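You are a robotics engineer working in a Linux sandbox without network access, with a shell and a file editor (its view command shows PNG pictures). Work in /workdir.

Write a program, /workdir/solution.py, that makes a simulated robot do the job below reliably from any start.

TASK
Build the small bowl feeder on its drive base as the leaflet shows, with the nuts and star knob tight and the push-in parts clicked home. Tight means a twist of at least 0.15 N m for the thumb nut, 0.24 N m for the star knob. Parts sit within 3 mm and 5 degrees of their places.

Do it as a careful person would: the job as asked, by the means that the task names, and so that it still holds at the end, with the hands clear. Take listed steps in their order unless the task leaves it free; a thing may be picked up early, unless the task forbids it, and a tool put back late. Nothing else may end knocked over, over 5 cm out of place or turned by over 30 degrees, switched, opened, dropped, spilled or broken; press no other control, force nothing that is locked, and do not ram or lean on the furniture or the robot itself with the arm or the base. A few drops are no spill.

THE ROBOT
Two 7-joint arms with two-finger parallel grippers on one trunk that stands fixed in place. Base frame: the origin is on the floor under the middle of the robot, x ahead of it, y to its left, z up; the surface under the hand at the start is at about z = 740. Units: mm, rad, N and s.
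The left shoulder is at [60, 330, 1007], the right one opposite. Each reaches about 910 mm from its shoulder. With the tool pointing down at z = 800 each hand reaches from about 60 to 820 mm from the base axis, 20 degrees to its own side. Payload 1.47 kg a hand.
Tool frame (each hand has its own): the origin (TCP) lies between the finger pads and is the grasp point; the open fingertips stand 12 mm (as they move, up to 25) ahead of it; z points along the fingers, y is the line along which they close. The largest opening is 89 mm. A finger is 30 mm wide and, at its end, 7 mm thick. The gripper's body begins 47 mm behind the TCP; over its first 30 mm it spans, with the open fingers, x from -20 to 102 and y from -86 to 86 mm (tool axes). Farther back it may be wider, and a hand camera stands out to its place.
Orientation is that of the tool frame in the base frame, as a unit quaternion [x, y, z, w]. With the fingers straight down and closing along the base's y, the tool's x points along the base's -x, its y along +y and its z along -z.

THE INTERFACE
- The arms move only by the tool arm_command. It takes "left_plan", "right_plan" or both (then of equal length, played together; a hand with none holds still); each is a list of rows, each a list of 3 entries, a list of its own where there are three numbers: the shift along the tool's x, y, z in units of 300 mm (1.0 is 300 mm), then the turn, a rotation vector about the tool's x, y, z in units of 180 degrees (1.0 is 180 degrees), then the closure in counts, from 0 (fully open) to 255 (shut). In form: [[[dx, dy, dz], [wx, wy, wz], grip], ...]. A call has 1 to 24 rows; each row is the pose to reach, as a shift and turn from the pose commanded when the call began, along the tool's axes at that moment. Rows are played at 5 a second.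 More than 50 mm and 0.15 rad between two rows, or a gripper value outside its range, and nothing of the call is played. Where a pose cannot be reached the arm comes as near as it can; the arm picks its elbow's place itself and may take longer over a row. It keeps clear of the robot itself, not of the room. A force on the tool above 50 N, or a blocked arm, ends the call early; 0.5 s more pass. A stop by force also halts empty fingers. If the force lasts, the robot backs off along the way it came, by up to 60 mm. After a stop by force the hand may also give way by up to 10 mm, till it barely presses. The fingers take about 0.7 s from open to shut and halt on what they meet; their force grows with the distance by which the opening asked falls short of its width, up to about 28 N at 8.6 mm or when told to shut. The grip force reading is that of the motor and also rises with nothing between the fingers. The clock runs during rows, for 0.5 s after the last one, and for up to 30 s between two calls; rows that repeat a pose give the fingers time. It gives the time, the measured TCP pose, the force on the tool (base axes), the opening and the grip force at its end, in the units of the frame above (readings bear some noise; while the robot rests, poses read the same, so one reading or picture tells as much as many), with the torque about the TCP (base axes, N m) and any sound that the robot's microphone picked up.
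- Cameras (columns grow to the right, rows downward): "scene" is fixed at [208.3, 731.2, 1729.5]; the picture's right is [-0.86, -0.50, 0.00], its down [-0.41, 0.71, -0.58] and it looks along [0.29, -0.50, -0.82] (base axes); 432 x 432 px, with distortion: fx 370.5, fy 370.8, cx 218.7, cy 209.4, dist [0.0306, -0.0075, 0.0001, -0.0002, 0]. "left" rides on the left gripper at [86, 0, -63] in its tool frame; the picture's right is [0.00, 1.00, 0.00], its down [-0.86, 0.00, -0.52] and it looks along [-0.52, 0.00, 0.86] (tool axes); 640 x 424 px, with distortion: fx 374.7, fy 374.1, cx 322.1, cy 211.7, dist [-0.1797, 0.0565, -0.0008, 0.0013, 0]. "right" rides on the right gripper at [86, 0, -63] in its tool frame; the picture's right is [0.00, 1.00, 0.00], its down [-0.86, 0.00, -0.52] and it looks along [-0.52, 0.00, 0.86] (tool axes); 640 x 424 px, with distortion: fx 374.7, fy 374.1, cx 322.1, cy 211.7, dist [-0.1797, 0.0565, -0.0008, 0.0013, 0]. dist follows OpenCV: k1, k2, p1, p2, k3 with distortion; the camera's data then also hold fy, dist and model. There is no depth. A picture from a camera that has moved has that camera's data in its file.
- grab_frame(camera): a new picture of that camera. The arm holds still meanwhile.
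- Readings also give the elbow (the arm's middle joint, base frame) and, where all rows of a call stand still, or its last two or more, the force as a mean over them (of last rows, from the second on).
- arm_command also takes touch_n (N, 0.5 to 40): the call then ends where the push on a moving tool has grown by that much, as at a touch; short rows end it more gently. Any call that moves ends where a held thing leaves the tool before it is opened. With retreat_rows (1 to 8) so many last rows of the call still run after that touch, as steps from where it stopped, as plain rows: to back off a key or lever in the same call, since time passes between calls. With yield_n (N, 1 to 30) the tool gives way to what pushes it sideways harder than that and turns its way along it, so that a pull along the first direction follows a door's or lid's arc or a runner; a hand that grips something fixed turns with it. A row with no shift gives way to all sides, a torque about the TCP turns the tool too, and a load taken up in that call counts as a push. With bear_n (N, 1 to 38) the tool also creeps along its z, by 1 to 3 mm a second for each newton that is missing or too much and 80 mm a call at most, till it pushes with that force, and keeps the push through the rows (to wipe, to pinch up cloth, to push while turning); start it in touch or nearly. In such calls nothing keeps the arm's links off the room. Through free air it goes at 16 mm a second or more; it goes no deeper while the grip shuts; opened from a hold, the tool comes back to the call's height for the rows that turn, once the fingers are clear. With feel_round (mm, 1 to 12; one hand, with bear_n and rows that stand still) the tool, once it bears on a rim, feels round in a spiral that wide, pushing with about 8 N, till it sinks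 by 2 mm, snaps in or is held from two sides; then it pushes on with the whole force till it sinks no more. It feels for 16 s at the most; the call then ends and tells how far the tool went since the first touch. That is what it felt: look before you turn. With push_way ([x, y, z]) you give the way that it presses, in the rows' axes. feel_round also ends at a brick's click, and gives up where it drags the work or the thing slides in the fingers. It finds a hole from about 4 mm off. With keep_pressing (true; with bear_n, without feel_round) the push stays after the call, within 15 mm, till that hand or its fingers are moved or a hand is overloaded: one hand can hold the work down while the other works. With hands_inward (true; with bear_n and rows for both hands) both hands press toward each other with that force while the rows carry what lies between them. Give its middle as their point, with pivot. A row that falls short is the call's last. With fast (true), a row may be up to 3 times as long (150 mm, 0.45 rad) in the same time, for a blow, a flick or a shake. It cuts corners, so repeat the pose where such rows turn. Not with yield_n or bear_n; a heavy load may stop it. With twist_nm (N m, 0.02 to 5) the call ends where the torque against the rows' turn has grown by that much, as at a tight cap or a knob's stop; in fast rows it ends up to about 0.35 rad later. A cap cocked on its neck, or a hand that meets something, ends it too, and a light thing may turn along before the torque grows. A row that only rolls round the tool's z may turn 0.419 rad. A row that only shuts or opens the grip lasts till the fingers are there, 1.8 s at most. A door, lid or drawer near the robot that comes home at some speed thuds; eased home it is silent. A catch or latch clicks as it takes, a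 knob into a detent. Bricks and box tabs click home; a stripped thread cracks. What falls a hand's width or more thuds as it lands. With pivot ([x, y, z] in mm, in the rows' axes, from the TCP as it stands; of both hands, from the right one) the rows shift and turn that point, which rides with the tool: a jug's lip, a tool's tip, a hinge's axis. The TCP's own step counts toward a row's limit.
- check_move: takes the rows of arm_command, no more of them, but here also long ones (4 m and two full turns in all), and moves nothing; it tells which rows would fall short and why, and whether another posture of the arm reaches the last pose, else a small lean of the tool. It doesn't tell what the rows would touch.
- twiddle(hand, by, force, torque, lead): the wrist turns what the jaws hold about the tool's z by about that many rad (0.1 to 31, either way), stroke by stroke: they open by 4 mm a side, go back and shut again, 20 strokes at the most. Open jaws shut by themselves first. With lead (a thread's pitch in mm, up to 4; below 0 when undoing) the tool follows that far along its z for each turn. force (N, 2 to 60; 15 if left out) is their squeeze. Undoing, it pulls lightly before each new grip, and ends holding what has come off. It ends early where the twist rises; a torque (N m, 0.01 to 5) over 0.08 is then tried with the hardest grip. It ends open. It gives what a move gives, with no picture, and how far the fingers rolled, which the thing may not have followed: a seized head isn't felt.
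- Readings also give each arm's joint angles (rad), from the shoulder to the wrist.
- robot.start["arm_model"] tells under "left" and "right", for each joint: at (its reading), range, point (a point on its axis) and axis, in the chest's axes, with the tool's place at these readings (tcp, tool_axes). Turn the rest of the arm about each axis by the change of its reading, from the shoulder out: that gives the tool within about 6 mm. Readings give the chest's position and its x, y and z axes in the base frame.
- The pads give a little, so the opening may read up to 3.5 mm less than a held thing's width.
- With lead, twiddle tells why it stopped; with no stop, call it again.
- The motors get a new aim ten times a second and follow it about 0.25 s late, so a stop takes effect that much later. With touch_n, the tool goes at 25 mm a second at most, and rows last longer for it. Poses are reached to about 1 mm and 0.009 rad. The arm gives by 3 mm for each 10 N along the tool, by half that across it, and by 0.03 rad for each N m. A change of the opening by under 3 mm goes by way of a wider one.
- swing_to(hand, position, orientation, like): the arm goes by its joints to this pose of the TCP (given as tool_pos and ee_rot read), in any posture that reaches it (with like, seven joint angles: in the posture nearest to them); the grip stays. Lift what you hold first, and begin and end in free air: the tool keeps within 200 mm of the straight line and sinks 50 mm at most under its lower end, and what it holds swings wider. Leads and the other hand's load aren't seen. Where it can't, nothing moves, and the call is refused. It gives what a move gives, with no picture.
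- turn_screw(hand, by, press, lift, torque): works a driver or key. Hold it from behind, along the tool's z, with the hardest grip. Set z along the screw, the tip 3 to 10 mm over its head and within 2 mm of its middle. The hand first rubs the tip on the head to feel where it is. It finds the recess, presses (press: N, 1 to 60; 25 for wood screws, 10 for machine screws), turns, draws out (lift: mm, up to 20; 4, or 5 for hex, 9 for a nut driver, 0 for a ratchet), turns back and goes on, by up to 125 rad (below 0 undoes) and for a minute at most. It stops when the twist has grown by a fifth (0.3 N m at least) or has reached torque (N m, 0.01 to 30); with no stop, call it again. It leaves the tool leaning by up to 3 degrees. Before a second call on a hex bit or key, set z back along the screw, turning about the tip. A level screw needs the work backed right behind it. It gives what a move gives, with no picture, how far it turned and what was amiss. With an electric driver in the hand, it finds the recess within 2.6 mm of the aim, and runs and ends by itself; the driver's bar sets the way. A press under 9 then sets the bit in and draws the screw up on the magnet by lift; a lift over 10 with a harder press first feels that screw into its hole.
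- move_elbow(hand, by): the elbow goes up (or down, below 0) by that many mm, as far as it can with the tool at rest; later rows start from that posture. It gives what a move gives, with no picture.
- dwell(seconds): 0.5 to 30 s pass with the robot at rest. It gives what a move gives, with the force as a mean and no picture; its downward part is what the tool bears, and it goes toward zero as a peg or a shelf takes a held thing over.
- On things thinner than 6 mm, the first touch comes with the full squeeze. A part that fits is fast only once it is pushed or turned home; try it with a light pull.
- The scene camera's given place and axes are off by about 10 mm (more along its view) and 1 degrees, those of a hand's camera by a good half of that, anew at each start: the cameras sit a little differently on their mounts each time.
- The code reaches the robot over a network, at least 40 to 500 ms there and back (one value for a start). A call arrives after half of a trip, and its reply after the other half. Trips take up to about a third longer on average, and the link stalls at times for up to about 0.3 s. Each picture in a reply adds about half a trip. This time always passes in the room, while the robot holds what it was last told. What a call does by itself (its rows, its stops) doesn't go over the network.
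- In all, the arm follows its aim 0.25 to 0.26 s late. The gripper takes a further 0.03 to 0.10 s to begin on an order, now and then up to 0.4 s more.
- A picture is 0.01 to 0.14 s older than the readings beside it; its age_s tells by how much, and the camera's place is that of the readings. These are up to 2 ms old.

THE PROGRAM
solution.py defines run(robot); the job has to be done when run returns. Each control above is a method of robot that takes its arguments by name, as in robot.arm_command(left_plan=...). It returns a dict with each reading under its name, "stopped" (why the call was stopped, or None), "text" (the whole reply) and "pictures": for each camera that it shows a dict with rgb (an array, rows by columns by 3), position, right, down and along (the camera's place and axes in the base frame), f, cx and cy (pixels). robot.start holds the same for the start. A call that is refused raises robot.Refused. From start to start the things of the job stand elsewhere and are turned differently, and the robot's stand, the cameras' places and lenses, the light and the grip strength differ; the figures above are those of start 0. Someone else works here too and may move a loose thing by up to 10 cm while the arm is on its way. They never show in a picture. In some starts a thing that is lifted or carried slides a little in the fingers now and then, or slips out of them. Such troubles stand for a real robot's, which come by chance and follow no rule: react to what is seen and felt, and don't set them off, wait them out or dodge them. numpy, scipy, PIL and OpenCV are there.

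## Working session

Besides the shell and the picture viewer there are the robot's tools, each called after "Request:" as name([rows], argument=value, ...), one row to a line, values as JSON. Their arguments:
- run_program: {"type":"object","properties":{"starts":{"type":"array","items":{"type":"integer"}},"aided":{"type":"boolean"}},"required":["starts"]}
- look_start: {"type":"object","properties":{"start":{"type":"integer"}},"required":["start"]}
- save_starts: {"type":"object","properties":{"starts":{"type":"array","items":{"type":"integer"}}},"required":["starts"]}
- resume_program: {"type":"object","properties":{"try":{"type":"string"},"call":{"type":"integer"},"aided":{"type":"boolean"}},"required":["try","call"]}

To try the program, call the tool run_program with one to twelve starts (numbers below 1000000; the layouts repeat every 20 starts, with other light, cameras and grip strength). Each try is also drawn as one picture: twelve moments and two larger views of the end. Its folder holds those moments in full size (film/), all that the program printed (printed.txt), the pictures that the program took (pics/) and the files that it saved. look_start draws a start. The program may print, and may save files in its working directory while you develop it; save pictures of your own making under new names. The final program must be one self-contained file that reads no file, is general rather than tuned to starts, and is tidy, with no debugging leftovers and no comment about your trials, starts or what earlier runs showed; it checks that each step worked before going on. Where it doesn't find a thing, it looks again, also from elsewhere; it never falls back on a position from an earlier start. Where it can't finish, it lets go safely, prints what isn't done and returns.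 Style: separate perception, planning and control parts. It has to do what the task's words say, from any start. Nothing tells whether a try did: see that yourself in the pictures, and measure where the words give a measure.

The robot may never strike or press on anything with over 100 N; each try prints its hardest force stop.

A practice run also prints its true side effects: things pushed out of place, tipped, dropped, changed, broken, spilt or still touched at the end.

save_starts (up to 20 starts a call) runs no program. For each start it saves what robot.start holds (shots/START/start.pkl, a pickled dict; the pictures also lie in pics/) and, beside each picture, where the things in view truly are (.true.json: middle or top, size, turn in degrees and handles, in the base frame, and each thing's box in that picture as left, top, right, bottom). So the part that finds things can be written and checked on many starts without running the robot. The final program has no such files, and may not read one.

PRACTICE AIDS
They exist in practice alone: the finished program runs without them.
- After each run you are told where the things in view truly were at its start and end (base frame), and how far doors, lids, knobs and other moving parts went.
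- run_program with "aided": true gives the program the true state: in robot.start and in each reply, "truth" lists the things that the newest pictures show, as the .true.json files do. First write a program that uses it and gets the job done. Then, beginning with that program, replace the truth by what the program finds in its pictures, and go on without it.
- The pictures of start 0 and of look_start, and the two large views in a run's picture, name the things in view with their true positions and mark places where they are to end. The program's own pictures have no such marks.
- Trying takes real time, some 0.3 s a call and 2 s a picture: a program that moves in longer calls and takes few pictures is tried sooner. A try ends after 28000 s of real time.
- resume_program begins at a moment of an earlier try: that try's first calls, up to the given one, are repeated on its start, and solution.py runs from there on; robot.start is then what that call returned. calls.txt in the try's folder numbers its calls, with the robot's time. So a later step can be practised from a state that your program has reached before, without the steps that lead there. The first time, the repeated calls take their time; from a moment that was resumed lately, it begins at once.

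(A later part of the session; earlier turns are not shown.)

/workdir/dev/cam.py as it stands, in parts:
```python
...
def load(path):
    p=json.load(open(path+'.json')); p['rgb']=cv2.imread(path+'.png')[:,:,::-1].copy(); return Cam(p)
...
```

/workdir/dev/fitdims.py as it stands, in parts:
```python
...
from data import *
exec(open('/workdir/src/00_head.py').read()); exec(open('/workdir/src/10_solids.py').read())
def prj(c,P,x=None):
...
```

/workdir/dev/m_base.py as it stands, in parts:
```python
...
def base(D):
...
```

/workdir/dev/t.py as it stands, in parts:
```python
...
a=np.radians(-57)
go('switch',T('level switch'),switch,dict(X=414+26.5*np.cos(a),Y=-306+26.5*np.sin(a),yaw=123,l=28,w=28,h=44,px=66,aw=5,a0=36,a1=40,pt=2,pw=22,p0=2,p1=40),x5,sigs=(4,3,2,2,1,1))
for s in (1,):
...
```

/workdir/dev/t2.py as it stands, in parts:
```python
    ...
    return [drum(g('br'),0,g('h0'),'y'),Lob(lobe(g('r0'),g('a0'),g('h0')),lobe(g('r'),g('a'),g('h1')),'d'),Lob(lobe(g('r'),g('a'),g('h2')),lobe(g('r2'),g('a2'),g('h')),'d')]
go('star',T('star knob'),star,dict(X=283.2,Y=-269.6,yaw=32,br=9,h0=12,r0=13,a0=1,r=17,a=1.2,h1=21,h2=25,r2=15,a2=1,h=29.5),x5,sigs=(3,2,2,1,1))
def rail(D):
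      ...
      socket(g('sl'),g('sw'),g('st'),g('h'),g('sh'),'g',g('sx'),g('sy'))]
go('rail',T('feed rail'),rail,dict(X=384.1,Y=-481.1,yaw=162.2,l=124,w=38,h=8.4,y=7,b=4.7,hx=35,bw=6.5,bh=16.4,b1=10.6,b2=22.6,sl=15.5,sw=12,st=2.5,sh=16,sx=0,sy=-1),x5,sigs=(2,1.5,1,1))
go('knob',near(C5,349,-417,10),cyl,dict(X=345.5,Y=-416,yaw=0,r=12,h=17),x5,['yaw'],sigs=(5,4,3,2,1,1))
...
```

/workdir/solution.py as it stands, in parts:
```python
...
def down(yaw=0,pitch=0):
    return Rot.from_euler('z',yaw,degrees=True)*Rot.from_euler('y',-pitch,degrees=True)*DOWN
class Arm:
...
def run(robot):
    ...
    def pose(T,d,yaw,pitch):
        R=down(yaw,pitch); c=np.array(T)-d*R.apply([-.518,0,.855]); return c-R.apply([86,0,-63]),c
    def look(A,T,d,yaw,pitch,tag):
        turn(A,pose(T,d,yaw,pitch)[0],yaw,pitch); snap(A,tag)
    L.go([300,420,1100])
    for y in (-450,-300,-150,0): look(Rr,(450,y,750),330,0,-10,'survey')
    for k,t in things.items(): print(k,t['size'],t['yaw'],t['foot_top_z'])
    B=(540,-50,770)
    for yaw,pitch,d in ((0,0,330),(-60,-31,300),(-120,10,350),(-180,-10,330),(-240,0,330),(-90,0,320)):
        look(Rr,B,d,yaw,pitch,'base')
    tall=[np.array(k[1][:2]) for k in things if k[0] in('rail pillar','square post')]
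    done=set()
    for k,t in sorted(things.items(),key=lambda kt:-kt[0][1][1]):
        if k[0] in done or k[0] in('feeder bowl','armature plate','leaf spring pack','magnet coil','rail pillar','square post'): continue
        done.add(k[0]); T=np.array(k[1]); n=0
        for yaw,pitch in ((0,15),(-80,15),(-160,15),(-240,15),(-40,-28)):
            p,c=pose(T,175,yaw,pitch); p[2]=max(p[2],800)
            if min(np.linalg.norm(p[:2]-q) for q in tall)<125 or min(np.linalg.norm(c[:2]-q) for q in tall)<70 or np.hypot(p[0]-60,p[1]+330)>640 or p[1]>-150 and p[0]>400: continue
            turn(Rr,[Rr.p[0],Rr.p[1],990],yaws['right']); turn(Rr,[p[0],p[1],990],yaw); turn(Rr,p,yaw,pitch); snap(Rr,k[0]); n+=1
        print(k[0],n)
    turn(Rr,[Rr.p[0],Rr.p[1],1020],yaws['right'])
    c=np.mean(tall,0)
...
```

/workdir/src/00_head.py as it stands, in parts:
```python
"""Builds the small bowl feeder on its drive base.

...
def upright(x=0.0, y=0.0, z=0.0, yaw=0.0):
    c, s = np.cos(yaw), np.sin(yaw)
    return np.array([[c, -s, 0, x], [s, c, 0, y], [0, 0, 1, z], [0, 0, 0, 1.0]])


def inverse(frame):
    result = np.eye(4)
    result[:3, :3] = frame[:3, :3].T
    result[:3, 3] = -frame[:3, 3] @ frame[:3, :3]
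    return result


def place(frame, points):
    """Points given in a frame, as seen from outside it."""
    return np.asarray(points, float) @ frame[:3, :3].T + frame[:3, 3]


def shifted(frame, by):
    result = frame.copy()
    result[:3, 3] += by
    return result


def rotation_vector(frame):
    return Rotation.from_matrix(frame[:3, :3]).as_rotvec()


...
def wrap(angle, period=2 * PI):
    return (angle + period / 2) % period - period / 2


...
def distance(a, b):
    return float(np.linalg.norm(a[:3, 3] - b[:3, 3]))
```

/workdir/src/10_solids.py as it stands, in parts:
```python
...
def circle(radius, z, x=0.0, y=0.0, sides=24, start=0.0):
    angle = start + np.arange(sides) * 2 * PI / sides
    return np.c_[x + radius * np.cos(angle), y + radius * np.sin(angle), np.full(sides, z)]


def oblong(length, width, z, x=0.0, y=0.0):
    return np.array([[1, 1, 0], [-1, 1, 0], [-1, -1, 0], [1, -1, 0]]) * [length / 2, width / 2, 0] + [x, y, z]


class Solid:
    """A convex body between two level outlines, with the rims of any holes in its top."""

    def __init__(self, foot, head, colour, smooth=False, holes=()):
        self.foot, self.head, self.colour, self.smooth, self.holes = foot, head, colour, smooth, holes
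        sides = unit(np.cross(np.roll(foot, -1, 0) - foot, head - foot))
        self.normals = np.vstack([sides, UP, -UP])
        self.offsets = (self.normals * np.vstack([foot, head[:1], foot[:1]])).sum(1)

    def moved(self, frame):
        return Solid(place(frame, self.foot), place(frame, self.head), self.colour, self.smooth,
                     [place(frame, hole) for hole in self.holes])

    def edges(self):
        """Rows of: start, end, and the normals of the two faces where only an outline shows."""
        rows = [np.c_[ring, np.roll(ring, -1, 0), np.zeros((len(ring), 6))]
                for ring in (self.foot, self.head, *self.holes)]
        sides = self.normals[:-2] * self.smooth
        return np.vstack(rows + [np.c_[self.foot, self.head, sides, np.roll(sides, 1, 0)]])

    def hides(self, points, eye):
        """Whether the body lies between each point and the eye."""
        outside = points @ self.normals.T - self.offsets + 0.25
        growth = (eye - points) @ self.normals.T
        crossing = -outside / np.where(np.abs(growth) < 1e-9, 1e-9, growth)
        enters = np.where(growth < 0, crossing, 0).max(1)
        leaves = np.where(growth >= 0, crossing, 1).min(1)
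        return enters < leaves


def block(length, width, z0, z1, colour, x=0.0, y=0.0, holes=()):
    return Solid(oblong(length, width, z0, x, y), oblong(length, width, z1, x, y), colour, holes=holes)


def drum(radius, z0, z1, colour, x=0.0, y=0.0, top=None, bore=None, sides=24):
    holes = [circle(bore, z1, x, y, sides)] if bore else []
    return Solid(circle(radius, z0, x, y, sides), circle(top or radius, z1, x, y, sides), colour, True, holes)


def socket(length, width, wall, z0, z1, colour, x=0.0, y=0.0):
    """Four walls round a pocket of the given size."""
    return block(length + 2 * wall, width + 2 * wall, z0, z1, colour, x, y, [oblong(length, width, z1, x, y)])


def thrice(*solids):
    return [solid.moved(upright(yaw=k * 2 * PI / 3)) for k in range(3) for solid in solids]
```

View /workdir/v/a.png

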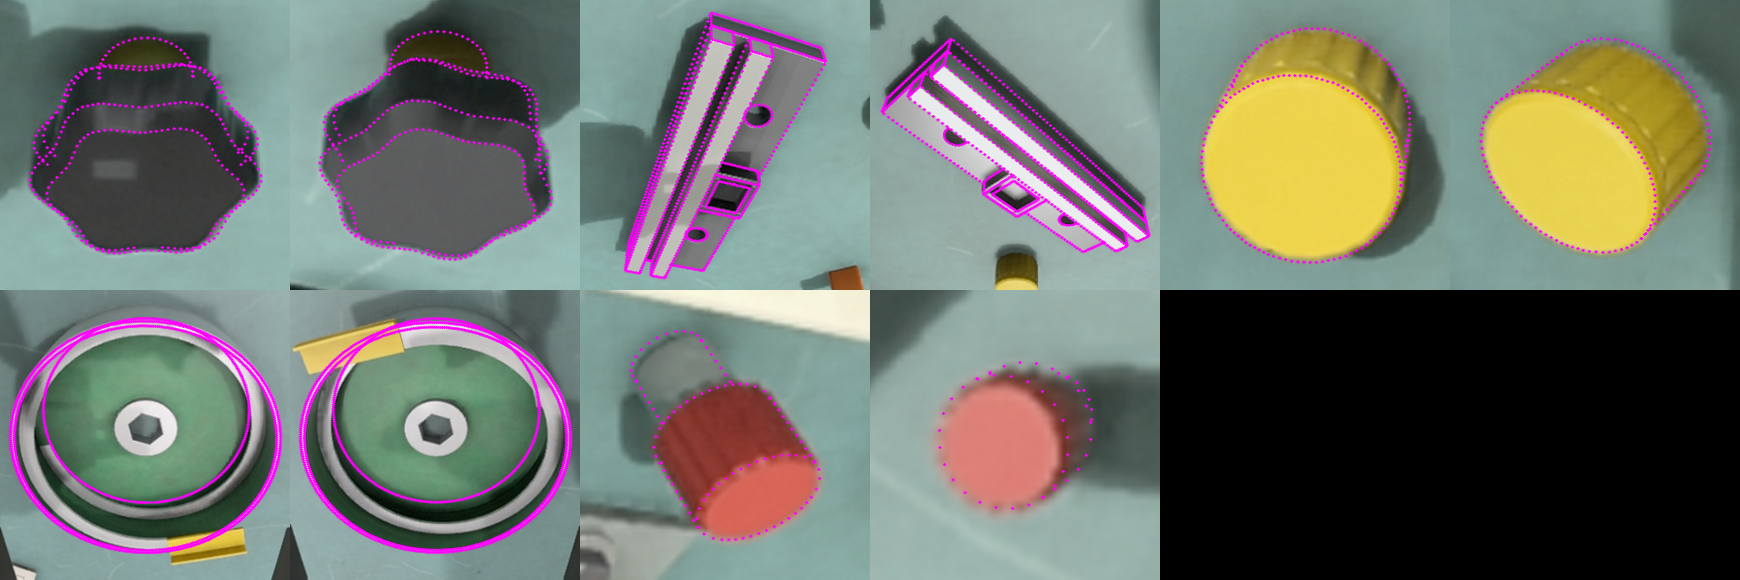

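```bash
cd /workdir
cat > src/20_kit.py <<'EOF'
@dataclass(eq=False)
class Shape:
    """A kind of thing. Its frame has the origin under its axis, on the face that it stands on."""
    name: str
    solids: list
    key: str                # the colour by which it is first noticed
    fold: int = 1           # how many turns about z look the same; 0 for a round thing

    def __post_init__(self):
        self.edges = np.vstack([solid.edges() for solid in self.solids])
        self.corners = np.vstack([ring for solid in self.solids for ring in (solid.foot, solid.head)])
        self.radius = np.hypot(*self.corners[:, :2].T).max()
        self.height = self.corners[:, 2].max()
        self.skin = np.vstack([solid.skin(3.0 if self.radius < 100 else 5.0) for solid in self.solids])


def lobes(radius, depth, z):
    ring = circle(1.0, z, sides=36)
    ring[:, :2] *= (radius + depth * np.cos(np.arange(36) * PI / 3))[:, None]
    return ring


BASE = Shape("drive base", [
    block(198.3, 293.5, 0, 11.8, "grey", -10.2, -57.4),
    drum(78, 11.8, 37.1, "blue", sides=64), drum(78, 37.1, 40.2, "blue", top=75, sides=64),
    *thrice(socket(23.05, 35.05, 3.7, 40.2, 52.9, "blue", 52)),
    drum(10.9, 40.2, 112.5, "metal"), drum(10.9, 112.5, 114.5, "metal", top=8.7),
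    block(139.4, 55.5, 11.8, 44.6, "cream", 14, -170),
    drum(2.9, 44.6, 58, "metal", -32, -170),
    drum(9.7, 44.6, 57, "dark", 13, -170, bore=6.3),
    socket(22.8, 28.8, 2.75, 44.6, 53.5, "dark", 58, -170),
    socket(14.75, 14.75, 3.75, 11.8, 43.9, "metal", 35, -105),
    *[drum(12.1, 11.8, 31.9, "metal", -91.6, y, bore=9.25) for y in (-85, -155)]], "blue")
RACK = Shape("rack", [block(36, 199, 0, 2, "grey"), block(35.7, 159.8, 2, 26.3, "wood")], "wood", 2)
LEAFLET = Shape("leaflet", [Solid(oblong(195, 420, 0, 97.5), oblong(3, 420, 257, 149), "cream")], "cream")

KNOB = Shape("speed knob", [drum(11.8, 0, 17, "yellow")], "yellow", 0)
FUSE = Shape("fuse", [drum(5.5, 0, 13, "metal"), drum(8.2, 13, 27, "red")], "red", 0)
RELAY = Shape("relay", [block(21.4, 27.3, 0, 7, "dark"), block(21.4, 27.3, 7, 35.5, "blue")], "blue", 2)
COIL = Shape("magnet coil", [drum(24, 0, 2.2, "dark", sides=32), drum(21.8, 2.2, 53.4, "orange", sides=32),
                             drum(24, 53.4, 55.6, "metal", bore=11.8, sides=32)], "orange", 0)
SPRING = Shape("spring pack", [
    block(33.1, 21.5, 0, 22, "metal"), Solid(oblong(5.8, 19, 22, -6.7), oblong(5.8, 19, 62.5, 6.9), "blue"),
    block(21.7, 21.7, 62.5, 76, "metal", 7.1), drum(2.85, 76, 96.3, "metal", 7.1, sides=12)], "blue")
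PLATE = Shape("armature plate", [
    *thrice(block(18, 20.7, 0, 7.9, "red", 37), drum(12.4, 0, 7.9, "red", 52.4, bore=4.05)),
    drum(30.9, 0, 7.9, "red", sides=32), drum(18.8, 7.9, 31.9, "red"),
    Solid(circle(11.4, 31.9, sides=6, start=0.134), circle(11.4, 39.8, sides=6, start=0.134), "metal"),
    drum(3.9, 39.8, 65.8, "metal", sides=12)], "red", 3)
NUT = Shape("thumb nut", [drum(10.65, 0, 14.8, "yellow", bore=3.7)], "yellow", 0)
BOWL = Shape("feeder bowl", [
    drum(70, 0, 6, "green", sides=48),
    Solid(circle(20.9, 6), circle(20.9, 9.8), "grey", True, [circle(12.2, 9.8, sides=6, start=PI / 6)]),
    Wall(circle(79, 0, sides=64), circle(79.3, 45, sides=64), "any", True, [circle(77, 45, sides=64)]),
    block(52, 17.1, 45.4, 47.4, "yellow", 25.9, -75.6), block(52, 2, 47.4, 54, "yellow", 25.9, -83.1)], "green")
CONE = Shape("centre cone", [drum(26, 0, 7.5, "cream", sides=32),
                             drum(26, 7.5, 11.7, "cream", top=11.2, bore=4.6, sides=32)], "cream", 0)
STAR = Shape("star knob", [
    drum(8.6, 0, 16.5, "yellow"), Lobed(lobes(17.2, 1.3, 16.5), lobes(17.6, 1.35, 26.8), "dark", True),
    Lobed(lobes(17.6, 1.35, 26.8), lobes(14.9, 1.2, 29.7), "dark", True)], "dark", 6)
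PILLAR = Shape("rail pillar", [drum(8, 0, 165.8, "grey"), drum(3.85, 165.8, 177.6, "grey", sides=12)], "grey", 0)
RAIL = Shape("feed rail", [
    block(123.7, 37.9, 0, 8.4, "metal", 0, 7.1, [circle(4.75, 8.4, x) for x in (-35, 35)]),
    socket(15.2, 12.4, 2.55, 8.4, 16, "metal", 0, -1.4),
    *[block(123.7, 6.8, 8.4, 16.4, "grey", 0, y) for y in (10.55, 22.6)]], "grey")
SENSOR = Shape("rail sensor", [block(14.5, 11.3, 0, 30, "orange")], "orange", 2)
POST = Shape("square post", [block(13.4, 13.4, 0, 180, "dark")], "dark", 4)
SWITCH = Shape("level switch", [
    block(27.5, 27.5, 0, 44, "green"), block(50.5, 5.8, 36.2, 39.6, "grey", 39),
    block(2.4, 22.1, 1.2, 37.3, "metal", 65.4)], "green")

LOOSE = {KNOB: 1, FUSE: 1, RELAY: 1, COIL: 1, SPRING: 3, PLATE: 1, NUT: 3, BOWL: 1, CONE: 1, STAR: 1,
         RAIL: 1, SENSOR: 1, SWITCH: 1}


@dataclass(eq=False)
class Thing:
    shape: Shape
    pose: np.ndarray
    score: float = 1.0      # how well the pictures bear it out
    fitted: bool = False    # whether it is part of the feeder or the bench

    @property
    def middle(self):
        return place(self.pose, [0, 0, self.shape.height / 2])


EOF
python3 - <<'EOF'
s=open('/workdir/src/10_solids.py').read()
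s=s.replace('''        return enters < leaves

''','''        return enters < leaves

    def skin(self, spacing):
        """Points spread over the sides and the top."""
        def between(a, b):
            count = int(np.linalg.norm(a - b, axis=-1).max() / spacing) + 2
            return np.linspace(a, b, count).reshape(-1, 3)
        foot, head = (between(ring, np.roll(ring, -1, 0)) for ring in (self.foot, self.head))
        points = [between(between(self.foot[k], self.foot[k - 1]), between(self.head[k], self.head[k - 1]))
                  for k in range(len(self.foot))]
        return points


class Wall(Solid):
    """The thin side of an open vessel."""

    def hides(self, points, eye):
        rim, z = np.hypot(*self.holes[0][0, :2]), self.head[0, 2]
        at_rim = points + (eye - points) * ((z - points[:, 2]) / (eye[2] - points[:, 2]))[:, None]
        return super().hides(shifted_in(points), eye) & (np.hypot(*at_rim[:, :2].T) > rim)

''',1) if False else s
s=s.replace('''        return enters < leaves

''','''        return enters < leaves

    def skin(self, spacing):
        """Points spread over the sides and the top."""
        def steps(a, b):
            return int(np.linalg.norm(a - b, axis=-1).max() / spacing) + 2
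        rings = np.stack([self.foot, self.head])
        after = np.roll(rings, -1, 1)
        foot, head = np.hstack(np.linspace(rings, after, steps(rings, after) - 1, endpoint=False))
        inner = np.broadcast_to(head.mean(0), head.shape) if self.closed else head
        points = np.vstack([*np.linspace(foot, head, steps(foot, head)), *np.linspace(head, inner, steps(head, inner))])
        return points[np.unique(np.round(points / (0.7 * spacing)), axis=0, return_index=True)[1]]


class Wall(Solid):
    """The thin side of an open vessel, seen from above."""
    closed = False

    def hides(self, points, eye):
        inner, z = np.hypot(*self.holes[0][0, :2]), self.head[0, 2]
        at_rim = points + (eye - points) * ((z - points[:, 2]) / (eye[2] - points[:, 2]))[:, None]
        return super().hides(points, eye) & (np.hypot(*at_rim[:, :2].T) > inner)


class Lobed(Solid):
    """A body with a wavy outline, which hides what its round core hides."""

    def hides(self, points, eye):
        (r0, z0), (r1, z1) = ((np.hypot(*ring[:, :2].T).min(), ring[0, 2]) for ring in (self.foot, self.head))
        return drum(r0, z0, z1, self.colour, top=r1).hides(points, eye)

''',1)
s=s.replace('''holes in its top."""

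''','''holes in its top."""
    closed = True

''',1)
open('/workdir/src/10_solids.py','w').write(s)
EOF
cat > src/50_kinematics.py <<'EOF'
# ======================================================================================
# Planning
# ======================================================================================

def pointing_down(position, yaw, lean=0.0):
    """The tool pointing down. At yaw 0 its camera looks ahead; lean tips the fingers that way."""
    return upright(*position, yaw) @ pose(turn=(0, PI - lean, 0))


def tool_yaw(tool):
    return np.arctan2(-tool[0, 1], tool[1, 1])


class Arm:
    """The kinematics of one arm, in the posture with the elbow up."""
    REST = np.array([0.0, 0.0, 0.0, 1.8, 0.0, 1.34, 0.0])
    FREE = [0, 1, 3, 4, 5, 6]
    STRAIGHTEST = 0.62      # the elbow's angle, a little short of full stretch

    def __init__(self, model, chest):
        self.at = np.array(model["at"])
        self.limits = np.array(model["range"])
        self.points = place(chest, model["point"])
        self.axes = np.array(model["axis"]) @ chest[:3, :3].T
        self.tool = np.eye(4)
        self.tool[:3] = np.c_[np.transpose(model["tool_axes"]), model["tcp"]]
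        self.tool = chest @ self.tool
        self.shoulder = self.points[1]
        self.sense = np.sign(self.axes[0, 2])

    def forward(self, joints):
        """The tool's pose, and a point on each joint's axis with that axis."""
        frame, points, axes = np.eye(4), [], []
        for point, axis, turn in zip(self.points, self.axes, joints - self.at):
            points.append(place(frame, point))
            axes.append(frame[:3, :3] @ axis)
            step = pose(turn=axis * turn)
            step[:3, 3] = point - step[:3, :3] @ point
            frame = frame @ step
        return frame @ self.tool, np.array(points), np.array(axes)

    def polar(self, tool):
        """Bearing and distance from the shoulder, and the wrist's roll (0 with the camera outward)."""
        dx, dy = tool[:2, 3] - self.shoulder[:2]
        bearing = np.arctan2(dy, dx)
        return bearing, np.hypot(dx, dy), wrap(tool_yaw(tool) - bearing - PI)

    def solve(self, tool):
        """The joint angles for a pose of the tool, or None where it is out of reach."""
        bearing, reach, roll = self.polar(tool)
        if reach > 880:
            return None
        joints = self.REST.copy()
        joints[[0, 6]] = self.sense * bearing, -self.sense * roll
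        for _ in range(25):
            now, points, axes = self.forward(joints)
            turn = cv2.Rodrigues(tool[:3, :3] @ now[:3, :3].T)[0].ravel()
            error = np.r_[(tool[:3, 3] - now[:3, 3]) / 300, turn]
            if np.abs(error).max() < 2e-3:
                margin = np.minimum(joints - self.limits[:, 0], self.limits[:, 1] - joints)
                return joints if margin.min() > 0.05 and margin[6] > 0.25 and joints[5] > 0.3 else None
            slope = np.c_[np.cross(axes, now[:3, 3] - points) / 300, axes][self.FREE]
            step = np.linalg.solve(slope @ slope.T + 1e-3 * np.eye(6), slope @ error)
            joints[self.FREE] += step * min(1.0, 0.5 / np.abs(step).max())
            joints[3] = max(joints[3], self.STRAIGHTEST)
        return None


EOF
cat > dev/lib.py <<'EOF'
import glob, sys, json, pickle, os, time
sys.path.insert(0,'/workdir/dev')
for _f in sorted(glob.glob('/workdir/src/*.py')): exec(compile(open(_f).read(),_f,'exec'))
np.set_printoptions(precision=2,suppress=True,linewidth=200)
EOF
python3 - <<'EOF'
exec(open('/workdir/dev/lib.py').read())
print({s.name:len(s.skin) for s in [BASE,RACK,LEAFLET,*LOOSE]})
for k in (0,9):
  st=pickle.load(open(f'/workdir/shots/{k}/start.pkl','rb'))
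  for side in('left','right'):
    A=Arm(st['arm_model'][side],pose(st['chest position']))
    print(side,A.forward(A.REST)[0][:3].round(2).tolist(),A.polar(A.forward(A.REST)[0]))
    t=time.time(); print(A.solve(pointing_down([500,0,800],2.0,0.2)),time.time()-t)
    print([(r,A.solve(pointing_down([60+r,A.shoulder[1],765],PI)) is not None) for r in (190,200,210,220,230,240,700,710,720,725)])
EOF
```

```text
{'drive base': 11458, 'rack': 1536, 'leaflet': 13886, 'speed knob': 393, 'fuse': 330, 'relay': 798, 'magnet coil': 2335, 'spring pack': 1211, 'armature plate': 3091, 'thumb nut': 193, 'feeder bowl': 7338, 'centre cone': 1022, 'star knob': 961, 'feed rail': 2564, 'rail sensor': 265, 'level switch': 1202}
left [[1.0, -0.0, 0.0, 540.23], [-0.0, -1.0, -0.0, 329.88], [0.0, 0.0, -1.0, 1051.07]] (np.float64(-0.00024009053302636321), np.float64(480.13385564426636), np.float64(0.00011854788115028825))
[ 0.68  0.6   0.    1.68 -0.1   1.04 -0.41] 0.003159046173095703
[(190, False), (200, False), (210, False), (220, False), (230, True), (240, True), (700, True), (710, True), (720, True), (725, False)]
right [[1.0, -0.0, 0.0, 540.16], [-0.0, -1.0, 0.0, -330.1], [0.0, -0.0, -1.0, 1051.13]] (np.float64(-0.00021690016310306267), np.float64(480.0598635414202), np.float64(0.0001998636669466869))
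[0.59 0.47 0.   1.94 0.3  0.73 1.5 ] 0.0034437179565429688
[(190, False), (200, False), (210, False), (220, False), (230, True), (240, True), (700, True), (710, True), (720, True), (725, False)]
left [[1.0, 0.0, 0.0, 540.16], [0.0, -1.0, 0.0, 330.17], [0.0, -0.0, -1.0, 1050.89]] (np.float64(0.00014218690727087164), np.float64(480.05929307210386), np.float64(-3.1197402449834044e-05))
[ 0.68  0.6   0.    1.68 -0.1   1.04 -0.41] 0.002604246139526367
[(190, False), (200, False), (210, False), (220, False), (230, True), (240, True), (700, True), (710, True), (720, True), (725, False)]
right [[1.0, 0.0, 0.0, 540.14], [0.0, -1.0, -0.0, -329.94], [0.0, 0.0, -1.0, 1051.07]] (np.float64(-7.300338487629805e-05), np.float64(480.0405513344334), np.float64(0.00016071770444447964))
[0.59 0.47 0.   1.94 0.3  0.73 1.5 ] 0.0025496482849121094
[(190, False), (200, False), (210, False), (220, False), (230, True), (240, True), (700, True), (710, True), (720, True), (725, False)]
```

```bash
cd /workdir; cat > src/55_clearance.py <<'EOF'
FULL_OPENING = 88.8
FINGER_HALF_WIDTH = 15.5


def fingertip(opening):
    """How far the fingertips stand ahead of the TCP; they swing on links."""
    return np.sqrt(55.0 ** 2 - (opening / 2 - 9.0) ** 2) - 30.3


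def gripper_boxes(opening):
    """The hand as boxes in the tool's frame: x from, to, y from, to, z from, to; mirrored in y."""
    y, z, x = opening / 2, fingertip(opening), FINGER_HALF_WIDTH
    return np.array([
        [-x, x, y, y + 7, z - 11, z], [-x, x, y, y + 13.5, z - 42, z - 11], [-x, x, y - 2, y + 18, z - 55, z - 42],
        [-13, 13, y - 2, y + 30, z - 90, z - 50], [-13, 13, y - 2, y + 51, z - 100, z - 59],
        [-25, 25, -55, 55, -90, -47], [-33, 33, -56, 56, -120, -90], [-42, 42, -56, 56, -290, -120],
        [-56, -28, -25, 25, -122, -85], [70, 114, -20, 20, -105, -58], [30, 90, -8, 8, -135, -90]])


def box_distance(points, boxes):
    """The least distance between any point and any box; below 0 where one lies inside."""
    middles, halves = (boxes[:, 1::2] + boxes[:, ::2]) / 2, (boxes[:, 1::2] - boxes[:, ::2]) / 2
    least = np.inf
    for middle, half in zip(middles, halves):
        over = np.abs(points - middle) - half
        worst = over.max(1)
        over = over[worst < least]
        if len(over):
            least = min(least, worst.min() if worst.min() < 0 else np.linalg.norm(np.maximum(over, 0), axis=1).min())
    return least


class Obstacles:
    """The surfaces that a hand has to keep off."""
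    AMPLE = 30.0
    LINK_RADIUS = 55.0

    def __init__(self, things):
        self.points = np.vstack([place(thing.pose, thing.shape.skin) for thing in things] + [np.zeros((1, 3))])

    def clearance(self, tool, opening, load=None):
        """The gap round the hand and round a load given as a shape and its pose in the hand."""
        near = np.hypot(*(self.points[:, :2] - tool[:2, 3]).T) < 260
        points = self.points[near & (self.points[:, 2] > tool[2, 3] - (230 if load else 65))]
        if not len(points):
            return self.AMPLE
        local = place(inverse(tool), points)
        local[:, 1] = np.abs(local[:, 1])
        gap = min(self.AMPLE, box_distance(local, gripper_boxes(opening)))
        if load:
            bounds = np.c_[load.shape.corners.min(0), load.shape.corners.max(0)].reshape(1, 6)
            gap = min(gap, box_distance(place(inverse(tool @ load.pose), points), bounds))
        return gap

    def arm_clearance(self, arm, joints):
        """The gap round the forearm and the wrist."""
        elbow, wrist, flange = arm.forward(joints)[1][[3, 5, 6]]
        points = self.points[self.points[:, 2] > min(elbow[2], wrist[2], flange[2]) - self.LINK_RADIUS - self.AMPLE]
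        gap = self.AMPLE
        for start, end in ((elbow, wrist), (wrist, flange)) if len(points) else ():
            part = np.clip((points - start) @ (end - start) / np.sum((end - start) ** 2), 0, 1)
            away = np.linalg.norm(points - start - part[:, None] * (end - start), axis=1)
            gap = min(gap, away.min() - self.LINK_RADIUS)
        return gap


def straight(start, goal, step=45.0, turn_step=0.13):
    """Poses along the direct way, the goal included."""
    turn = rotation_vector(inverse(start) @ goal)
    count = max(1, int(np.ceil(max(distance(start, goal) / step, np.linalg.norm(turn) / turn_step))))
    return [shifted(start @ pose(turn=turn * k / count), (goal[:3, 3] - start[:3, 3]) * k / count)
            for k in range(1, count + 1)]


def tool_lean(tool):
    yaw = tool_yaw(tool)
    return np.arcsin(tool[0, 2] * np.cos(yaw) + tool[1, 2] * np.sin(yaw))


def sweep(arm, start, goal, height):
    """A level way round the shoulder on which the wrist rolls within its range."""
    ends = np.array([(*arm.polar(tool), tool_lean(tool)) for tool in (start, goal)])
    bearing, reach, roll, lean = np.abs(ends[1] - ends[0])
    turn = abs((ends[1] - ends[0])[[0, 2]].sum())
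    count = int(max(np.hypot(bearing * ends[:, 1].max(), reach) / 44, np.hypot(turn, lean) / 0.13)) + 1
    return [pointing_down([*(arm.shoulder[:2] + reach * np.array([np.cos(bearing), np.sin(bearing)])), height],
                          bearing + roll + PI, lean)
            for bearing, reach, roll, lean in np.linspace(ends[0], ends[1], count + 1)]


def plan_route(arm, obstacles, start, goal, opening, load=None):
    """Up, across at the lowest height that is well clear of everything, and down."""
    hang = max(start[2, 3] - place(start @ load.pose, load.shape.corners)[:, 2].min() if load else 0.0, 28.0)
    lowest = max(start[2, 3], goal[2, 3], TABLE_Z + 115 + hang)
    for height in np.arange(lowest, max(lowest + 1, TABLE_Z + 330 + hang), 25.0):
        across = sweep(arm, start, goal, height)
        if all(obstacles.clearance(tool, opening, load) > 20 for tool in across):
            postures = [arm.solve(tool) for tool in across[::3]]
            if all(joints is None or obstacles.arm_clearance(arm, joints) > 10 for joints in postures):
                break
    way = straight(start, across[0]) + across[:1] if distance(start, across[0]) > 3 else []
    for tool in across[1:]:
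        way += straight(way[-1] if way else start, tool, 48.0, 0.14)
    return way + way[-1:] + straight(way[-1], goal)


EOF
cat > dev/e4.py <<'EOF'
class H:
    def __init__(s,robot,side,st):
        s.r=robot; s.side=side; s.st=st; s.arm=Arm(robot.start['arm_model'][side],pose(robot.start['chest position']))
    @property
    def tool(s):
        l=s.st['last']; T=np.eye(4); T[:3,:3]=Rotation.from_quat(l[s.side+'_ee_rot']).as_matrix(); T[:3,3]=l[s.side+'_tool_pos']; return T
    def play(s,way):
        way=way+way[-1:]
        while way:
            now=inverse(s.tool); part,way=way[:22],way[22:]
            part=straight(s.tool,part[0],48,.14)+part[1:]
            rows=[[((now@T)[:3,3]/300).tolist(),(rotation_vector(now@T)/PI).tolist(),0] for T in part]
            s.st['last']=s.r.arm_command(**{s.side+'_plan':rows})
    def go(s,T):
        s.play(plan_route(s.arm,Obstacles([]),s.tool,T,88)); 
        print(s.side,T[:3,3].round(),round(distance(T,s.tool),1),s.st['last'][s.side+'_joint angles'],s.st['last']['stopped'])
def run(robot):
    import json
    st={'last':robot.start}; log=[]; blue=[]
    def snap(h,tag):
        r=robot.grab_frame(camera=h.side); l=st['last']
        log.append(dict(tag=tag,hand=h.side,truth=r.get('truth'),**{k:v for k,v in l.items() if k not in('pictures','text','truth')}))
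        p=r['pictures'][h.side]; im=p['rgb'].astype(float)
        m=((im[...,2]>1.5*im[...,0])&(im[...,2]>1.2*im[...,1])).astype('u1'); m[330:]=0
        n,lab,s,ce=cv2.connectedComponentsWithStats(m)
        for k in range(1,n):
            if s[k,4]>5000 and s[k,4]>0.55*s[k,2]*s[k,3] and .7<s[k,2]/s[k,3]<1.5:
                d=p['along']+p['right']*(ce[k,0]-p['cx'])/p['f']+p['down']*(ce[k,1]-p['cy'])/p['f']
                blue.append(p['position']+d*(775-p['position'][2])/d[2])
    hands=[H(robot,s,st) for s in('left','right')]
    def park(h): return pointing_down([330,430*np.sign(h.arm.shoulder[1]),1100],np.sign(h.arm.shoulder[1])*PI*.75)
    for h in hands:
        T=park(h); t0=st['last']['t']
        st['last']=robot.swing_to(hand=h.side,position=T[:3,3].tolist(),orientation=Rotation.from_matrix(T[:3,:3]).as_quat().tolist(),like=h.arm.solve(T).tolist())
        print('swing',st['last']['t']-t0,h.arm.solve(T),st['last'][h.side+'_joint angles'])
    for h in hands:
        s=np.sign(h.arm.shoulder[1])
        for y,yaw in ((386,1),(66,1),(254,-1),(574,-1)):
            h.go(pointing_down([510,s*y,1080],s*yaw*PI/2)); snap(h,'survey')
        h.go(park(h))
    c=np.median(blue,0); print(blue)
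    for h in hands:
        s=np.sign(h.arm.shoulder[1]); B=c+[-10,-45,0]
        for roll,lean in ((2.1,0),(0,-.25),(-2.1,.1)):
            b=np.arctan2(*(B[:2]-h.arm.shoulder[:2])[::-1])
            T=pointing_down([0,0,0],b+PI+roll*s,lean); al=T[:3,:3]@[-.518,0,.855]; cam=T[:3,:3]@[86,0,-63]
            T[:3,3]=B+al*((975+cam[2]-B[2])/al[2])-cam
            if h.arm.solve(T) is None: print('no'); continue
            h.go(T); snap(h,'base')
        h.go(park(h))
    json.dump(log,open('log.json','w'))
EOF
cat src/*.py dev/e4.py > solution.py
```

```text
(no output)
```

Request:
run_program(starts=[1], aided=true)

```text
start 1: the program ran to its end; ended at 98 s after 41 calls; force stops 0; side effects: none; picture: runs/006_start1/film.png
truly, at the start (base frame, mm): magnet coil middle [529.0, 157.0, 768.0], turned -7.0 degrees; leaf spring pack middle [666.0, 134.0, 788.0], turned -88.0 degrees; leaf spring pack middle [436.0, -63.0, 788.0], turned -95.0 degrees; leaf spring pack middle [411.0, 118.0, 788.0], turned 61.0 degrees; armature plate middle [405.0, 349.0, 773.0], turned -73.0 degrees; feeder bowl middle [610.0, 300.0, 767.0], turned 76.0 degrees; centre cone middle [767.0, -299.0, 746.0], turned 44.0 degrees; feed rail middle [386.0, -188.0, 748.0], turned 55.0 degrees; square post middle [665.0, -420.0, 834.0], turned -90.0 degrees; level switch middle [804.0, -399.0, 762.0], turned -173.0 degrees; thumb nut middle [564.0, -216.0, 747.0], turned 134.0 degrees; thumb nut middle [548.0, -352.0, 747.0], turned 33.0 degrees; thumb nut middle [700.0, -137.0, 747.0], turned 154.0 degrees; star knob middle [491.0, -346.0, 755.0], turned 162.0 degrees; rail pillar middle [665.0, -300.0, 833.0], turned -90.0 degrees; rail pillar middle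 [665.0, -360.0, 833.0], turned -90.0 degrees
truly, at the end (base frame, mm): magnet coil middle [529.0, 157.0, 768.0], turned -7.0 degrees; leaf spring pack middle [666.0, 134.0, 788.0], turned -88.0 degrees; leaf spring pack middle [436.0, -63.0, 788.0], turned -95.0 degrees; leaf spring pack middle [411.0, 118.0, 788.0], turned 61.0 degrees; feeder bowl middle [610.0, 300.0, 767.0], turned 76.0 degrees; centre cone middle [767.0, -299.0, 746.0], turned 44.0 degrees; feed rail middle [386.0, -188.0, 748.0], turned 55.0 degrees; square post middle [665.0, -420.0, 834.0], turned -90.0 degrees; level switch middle [804.0, -399.0, 762.0], turned -173.0 degrees; thumb nut middle [564.0, -216.0, 747.0], turned 134.0 degrees; thumb nut middle [548.0, -352.0, 747.0], turned 33.0 degrees; thumb nut middle [700.0, -137.0, 747.0], turned 154.0 degrees; star knob middle [491.0, -346.0, 755.0], turned 162.0 degrees; rail pillar middle [665.0, -300.0, 833.0], turned -90.0 degrees; rail pillar middle [665.0, -360.0, 833.0], turned -90.0 degrees; rail sensor middle [442.0, -466.0, 755.0], turned -162.0 degrees
swing 2.5 [-3.54545015e-01 -6.35821711e-01  0.00000000e+00  2.22003491e+00
 -1.73203491e-05  1.55719023e+00 -1.13977531e+00] [-0.328, -0.639, -0.021, 2.222, -0.009, 1.557, -1.131]
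swing 2.5999999999999996 [-3.55078109e-01 -6.35528591e-01  0.00000000e+00  2.22013666e+00
 -1.82816075e-05  1.55703898e+00 -1.14051427e+00] [-0.328, -0.635, -0.017, 2.222, -0.01, 1.555, -1.126]
left [ 510.  386. 1080.] 1.4 [-0.117, -0.087, -0.005, 1.817, 0.0, 1.41, -1.691] None
left [ 510.   66. 1080.] 1.3 [0.246, 0.166, 0.319, 1.525, -0.051, 1.464, -1.0] None
left [ 510.  254. 1080.] 1.5 [0.08, -0.077, 0.086, 1.799, 0.007, 1.419, 1.738] None
left [ 510.  574. 1080.] 1.8 [-0.267, 0.126, -0.248, 1.566, 0.03, 1.457, 1.056] None
left [ 330.  430. 1100.] 0.9 [0.014, -0.653, -0.244, 2.21, -0.147, 1.578, -0.969] None
right [ 510. -386. 1080.] 3.0 [-0.113, -0.086, -0.005, 1.805, -0.003, 1.422, -1.689] None
right [ 510.  -66. 1080.] 1.4 [0.244, 0.162, 0.319, 1.531, -0.052, 1.459, -1.007] None
right [ 510. -254. 1080.] 1.8 [0.075, -0.075, 0.089, 1.803, 0.012, 1.415, 1.731] None
right [ 510. -574. 1080.] 2.9 [-0.269, 0.119, -0.246, 1.571, 0.026, 1.452, 1.052] None
right [ 330. -430. 1100.] 1.0 [0.01, -0.654, -0.241, 2.208, -0.143, 1.578, -0.967] None
[array([579.47838911,  25.821112  , 775.        ]), array([577.98660021, -17.79358516, 775.        ])]
left [576.  32. 975.] 1.1 [0.354, 0.44, 0.218, 1.443, -0.096, 1.269, 2.051] None
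left [583. -52. 975.] 0.7 [0.173, 0.478, 0.579, 1.538, -0.332, 0.96, 0.202] None
left [478. -81. 975.] 1.3 [0.073, 0.548, 0.977, 1.529, -0.562, 1.307, -1.604] None
left [ 330.  430. 1100.] 0.9 [-0.866, -0.691, 0.33, 2.217, 0.209, 1.587, -1.393] None
right [ 568. -114.  975.] 1.5 [0.164, 0.281, 0.272, 1.677, -0.08, 1.192, 2.035] None
right [584. -32. 975.] 2.5 [-0.023, 0.305, 0.604, 1.766, -0.236, 0.874, 0.155] None
right [483.   9. 975.] 0.4 [-0.143, 0.358, 0.993, 1.744, -0.422, 1.21, -1.644] None
right [ 330. -430. 1100.] 3.7 [-0.84, -0.691, 0.309, 2.213, 0.194, 1.59, -1.375] None
```

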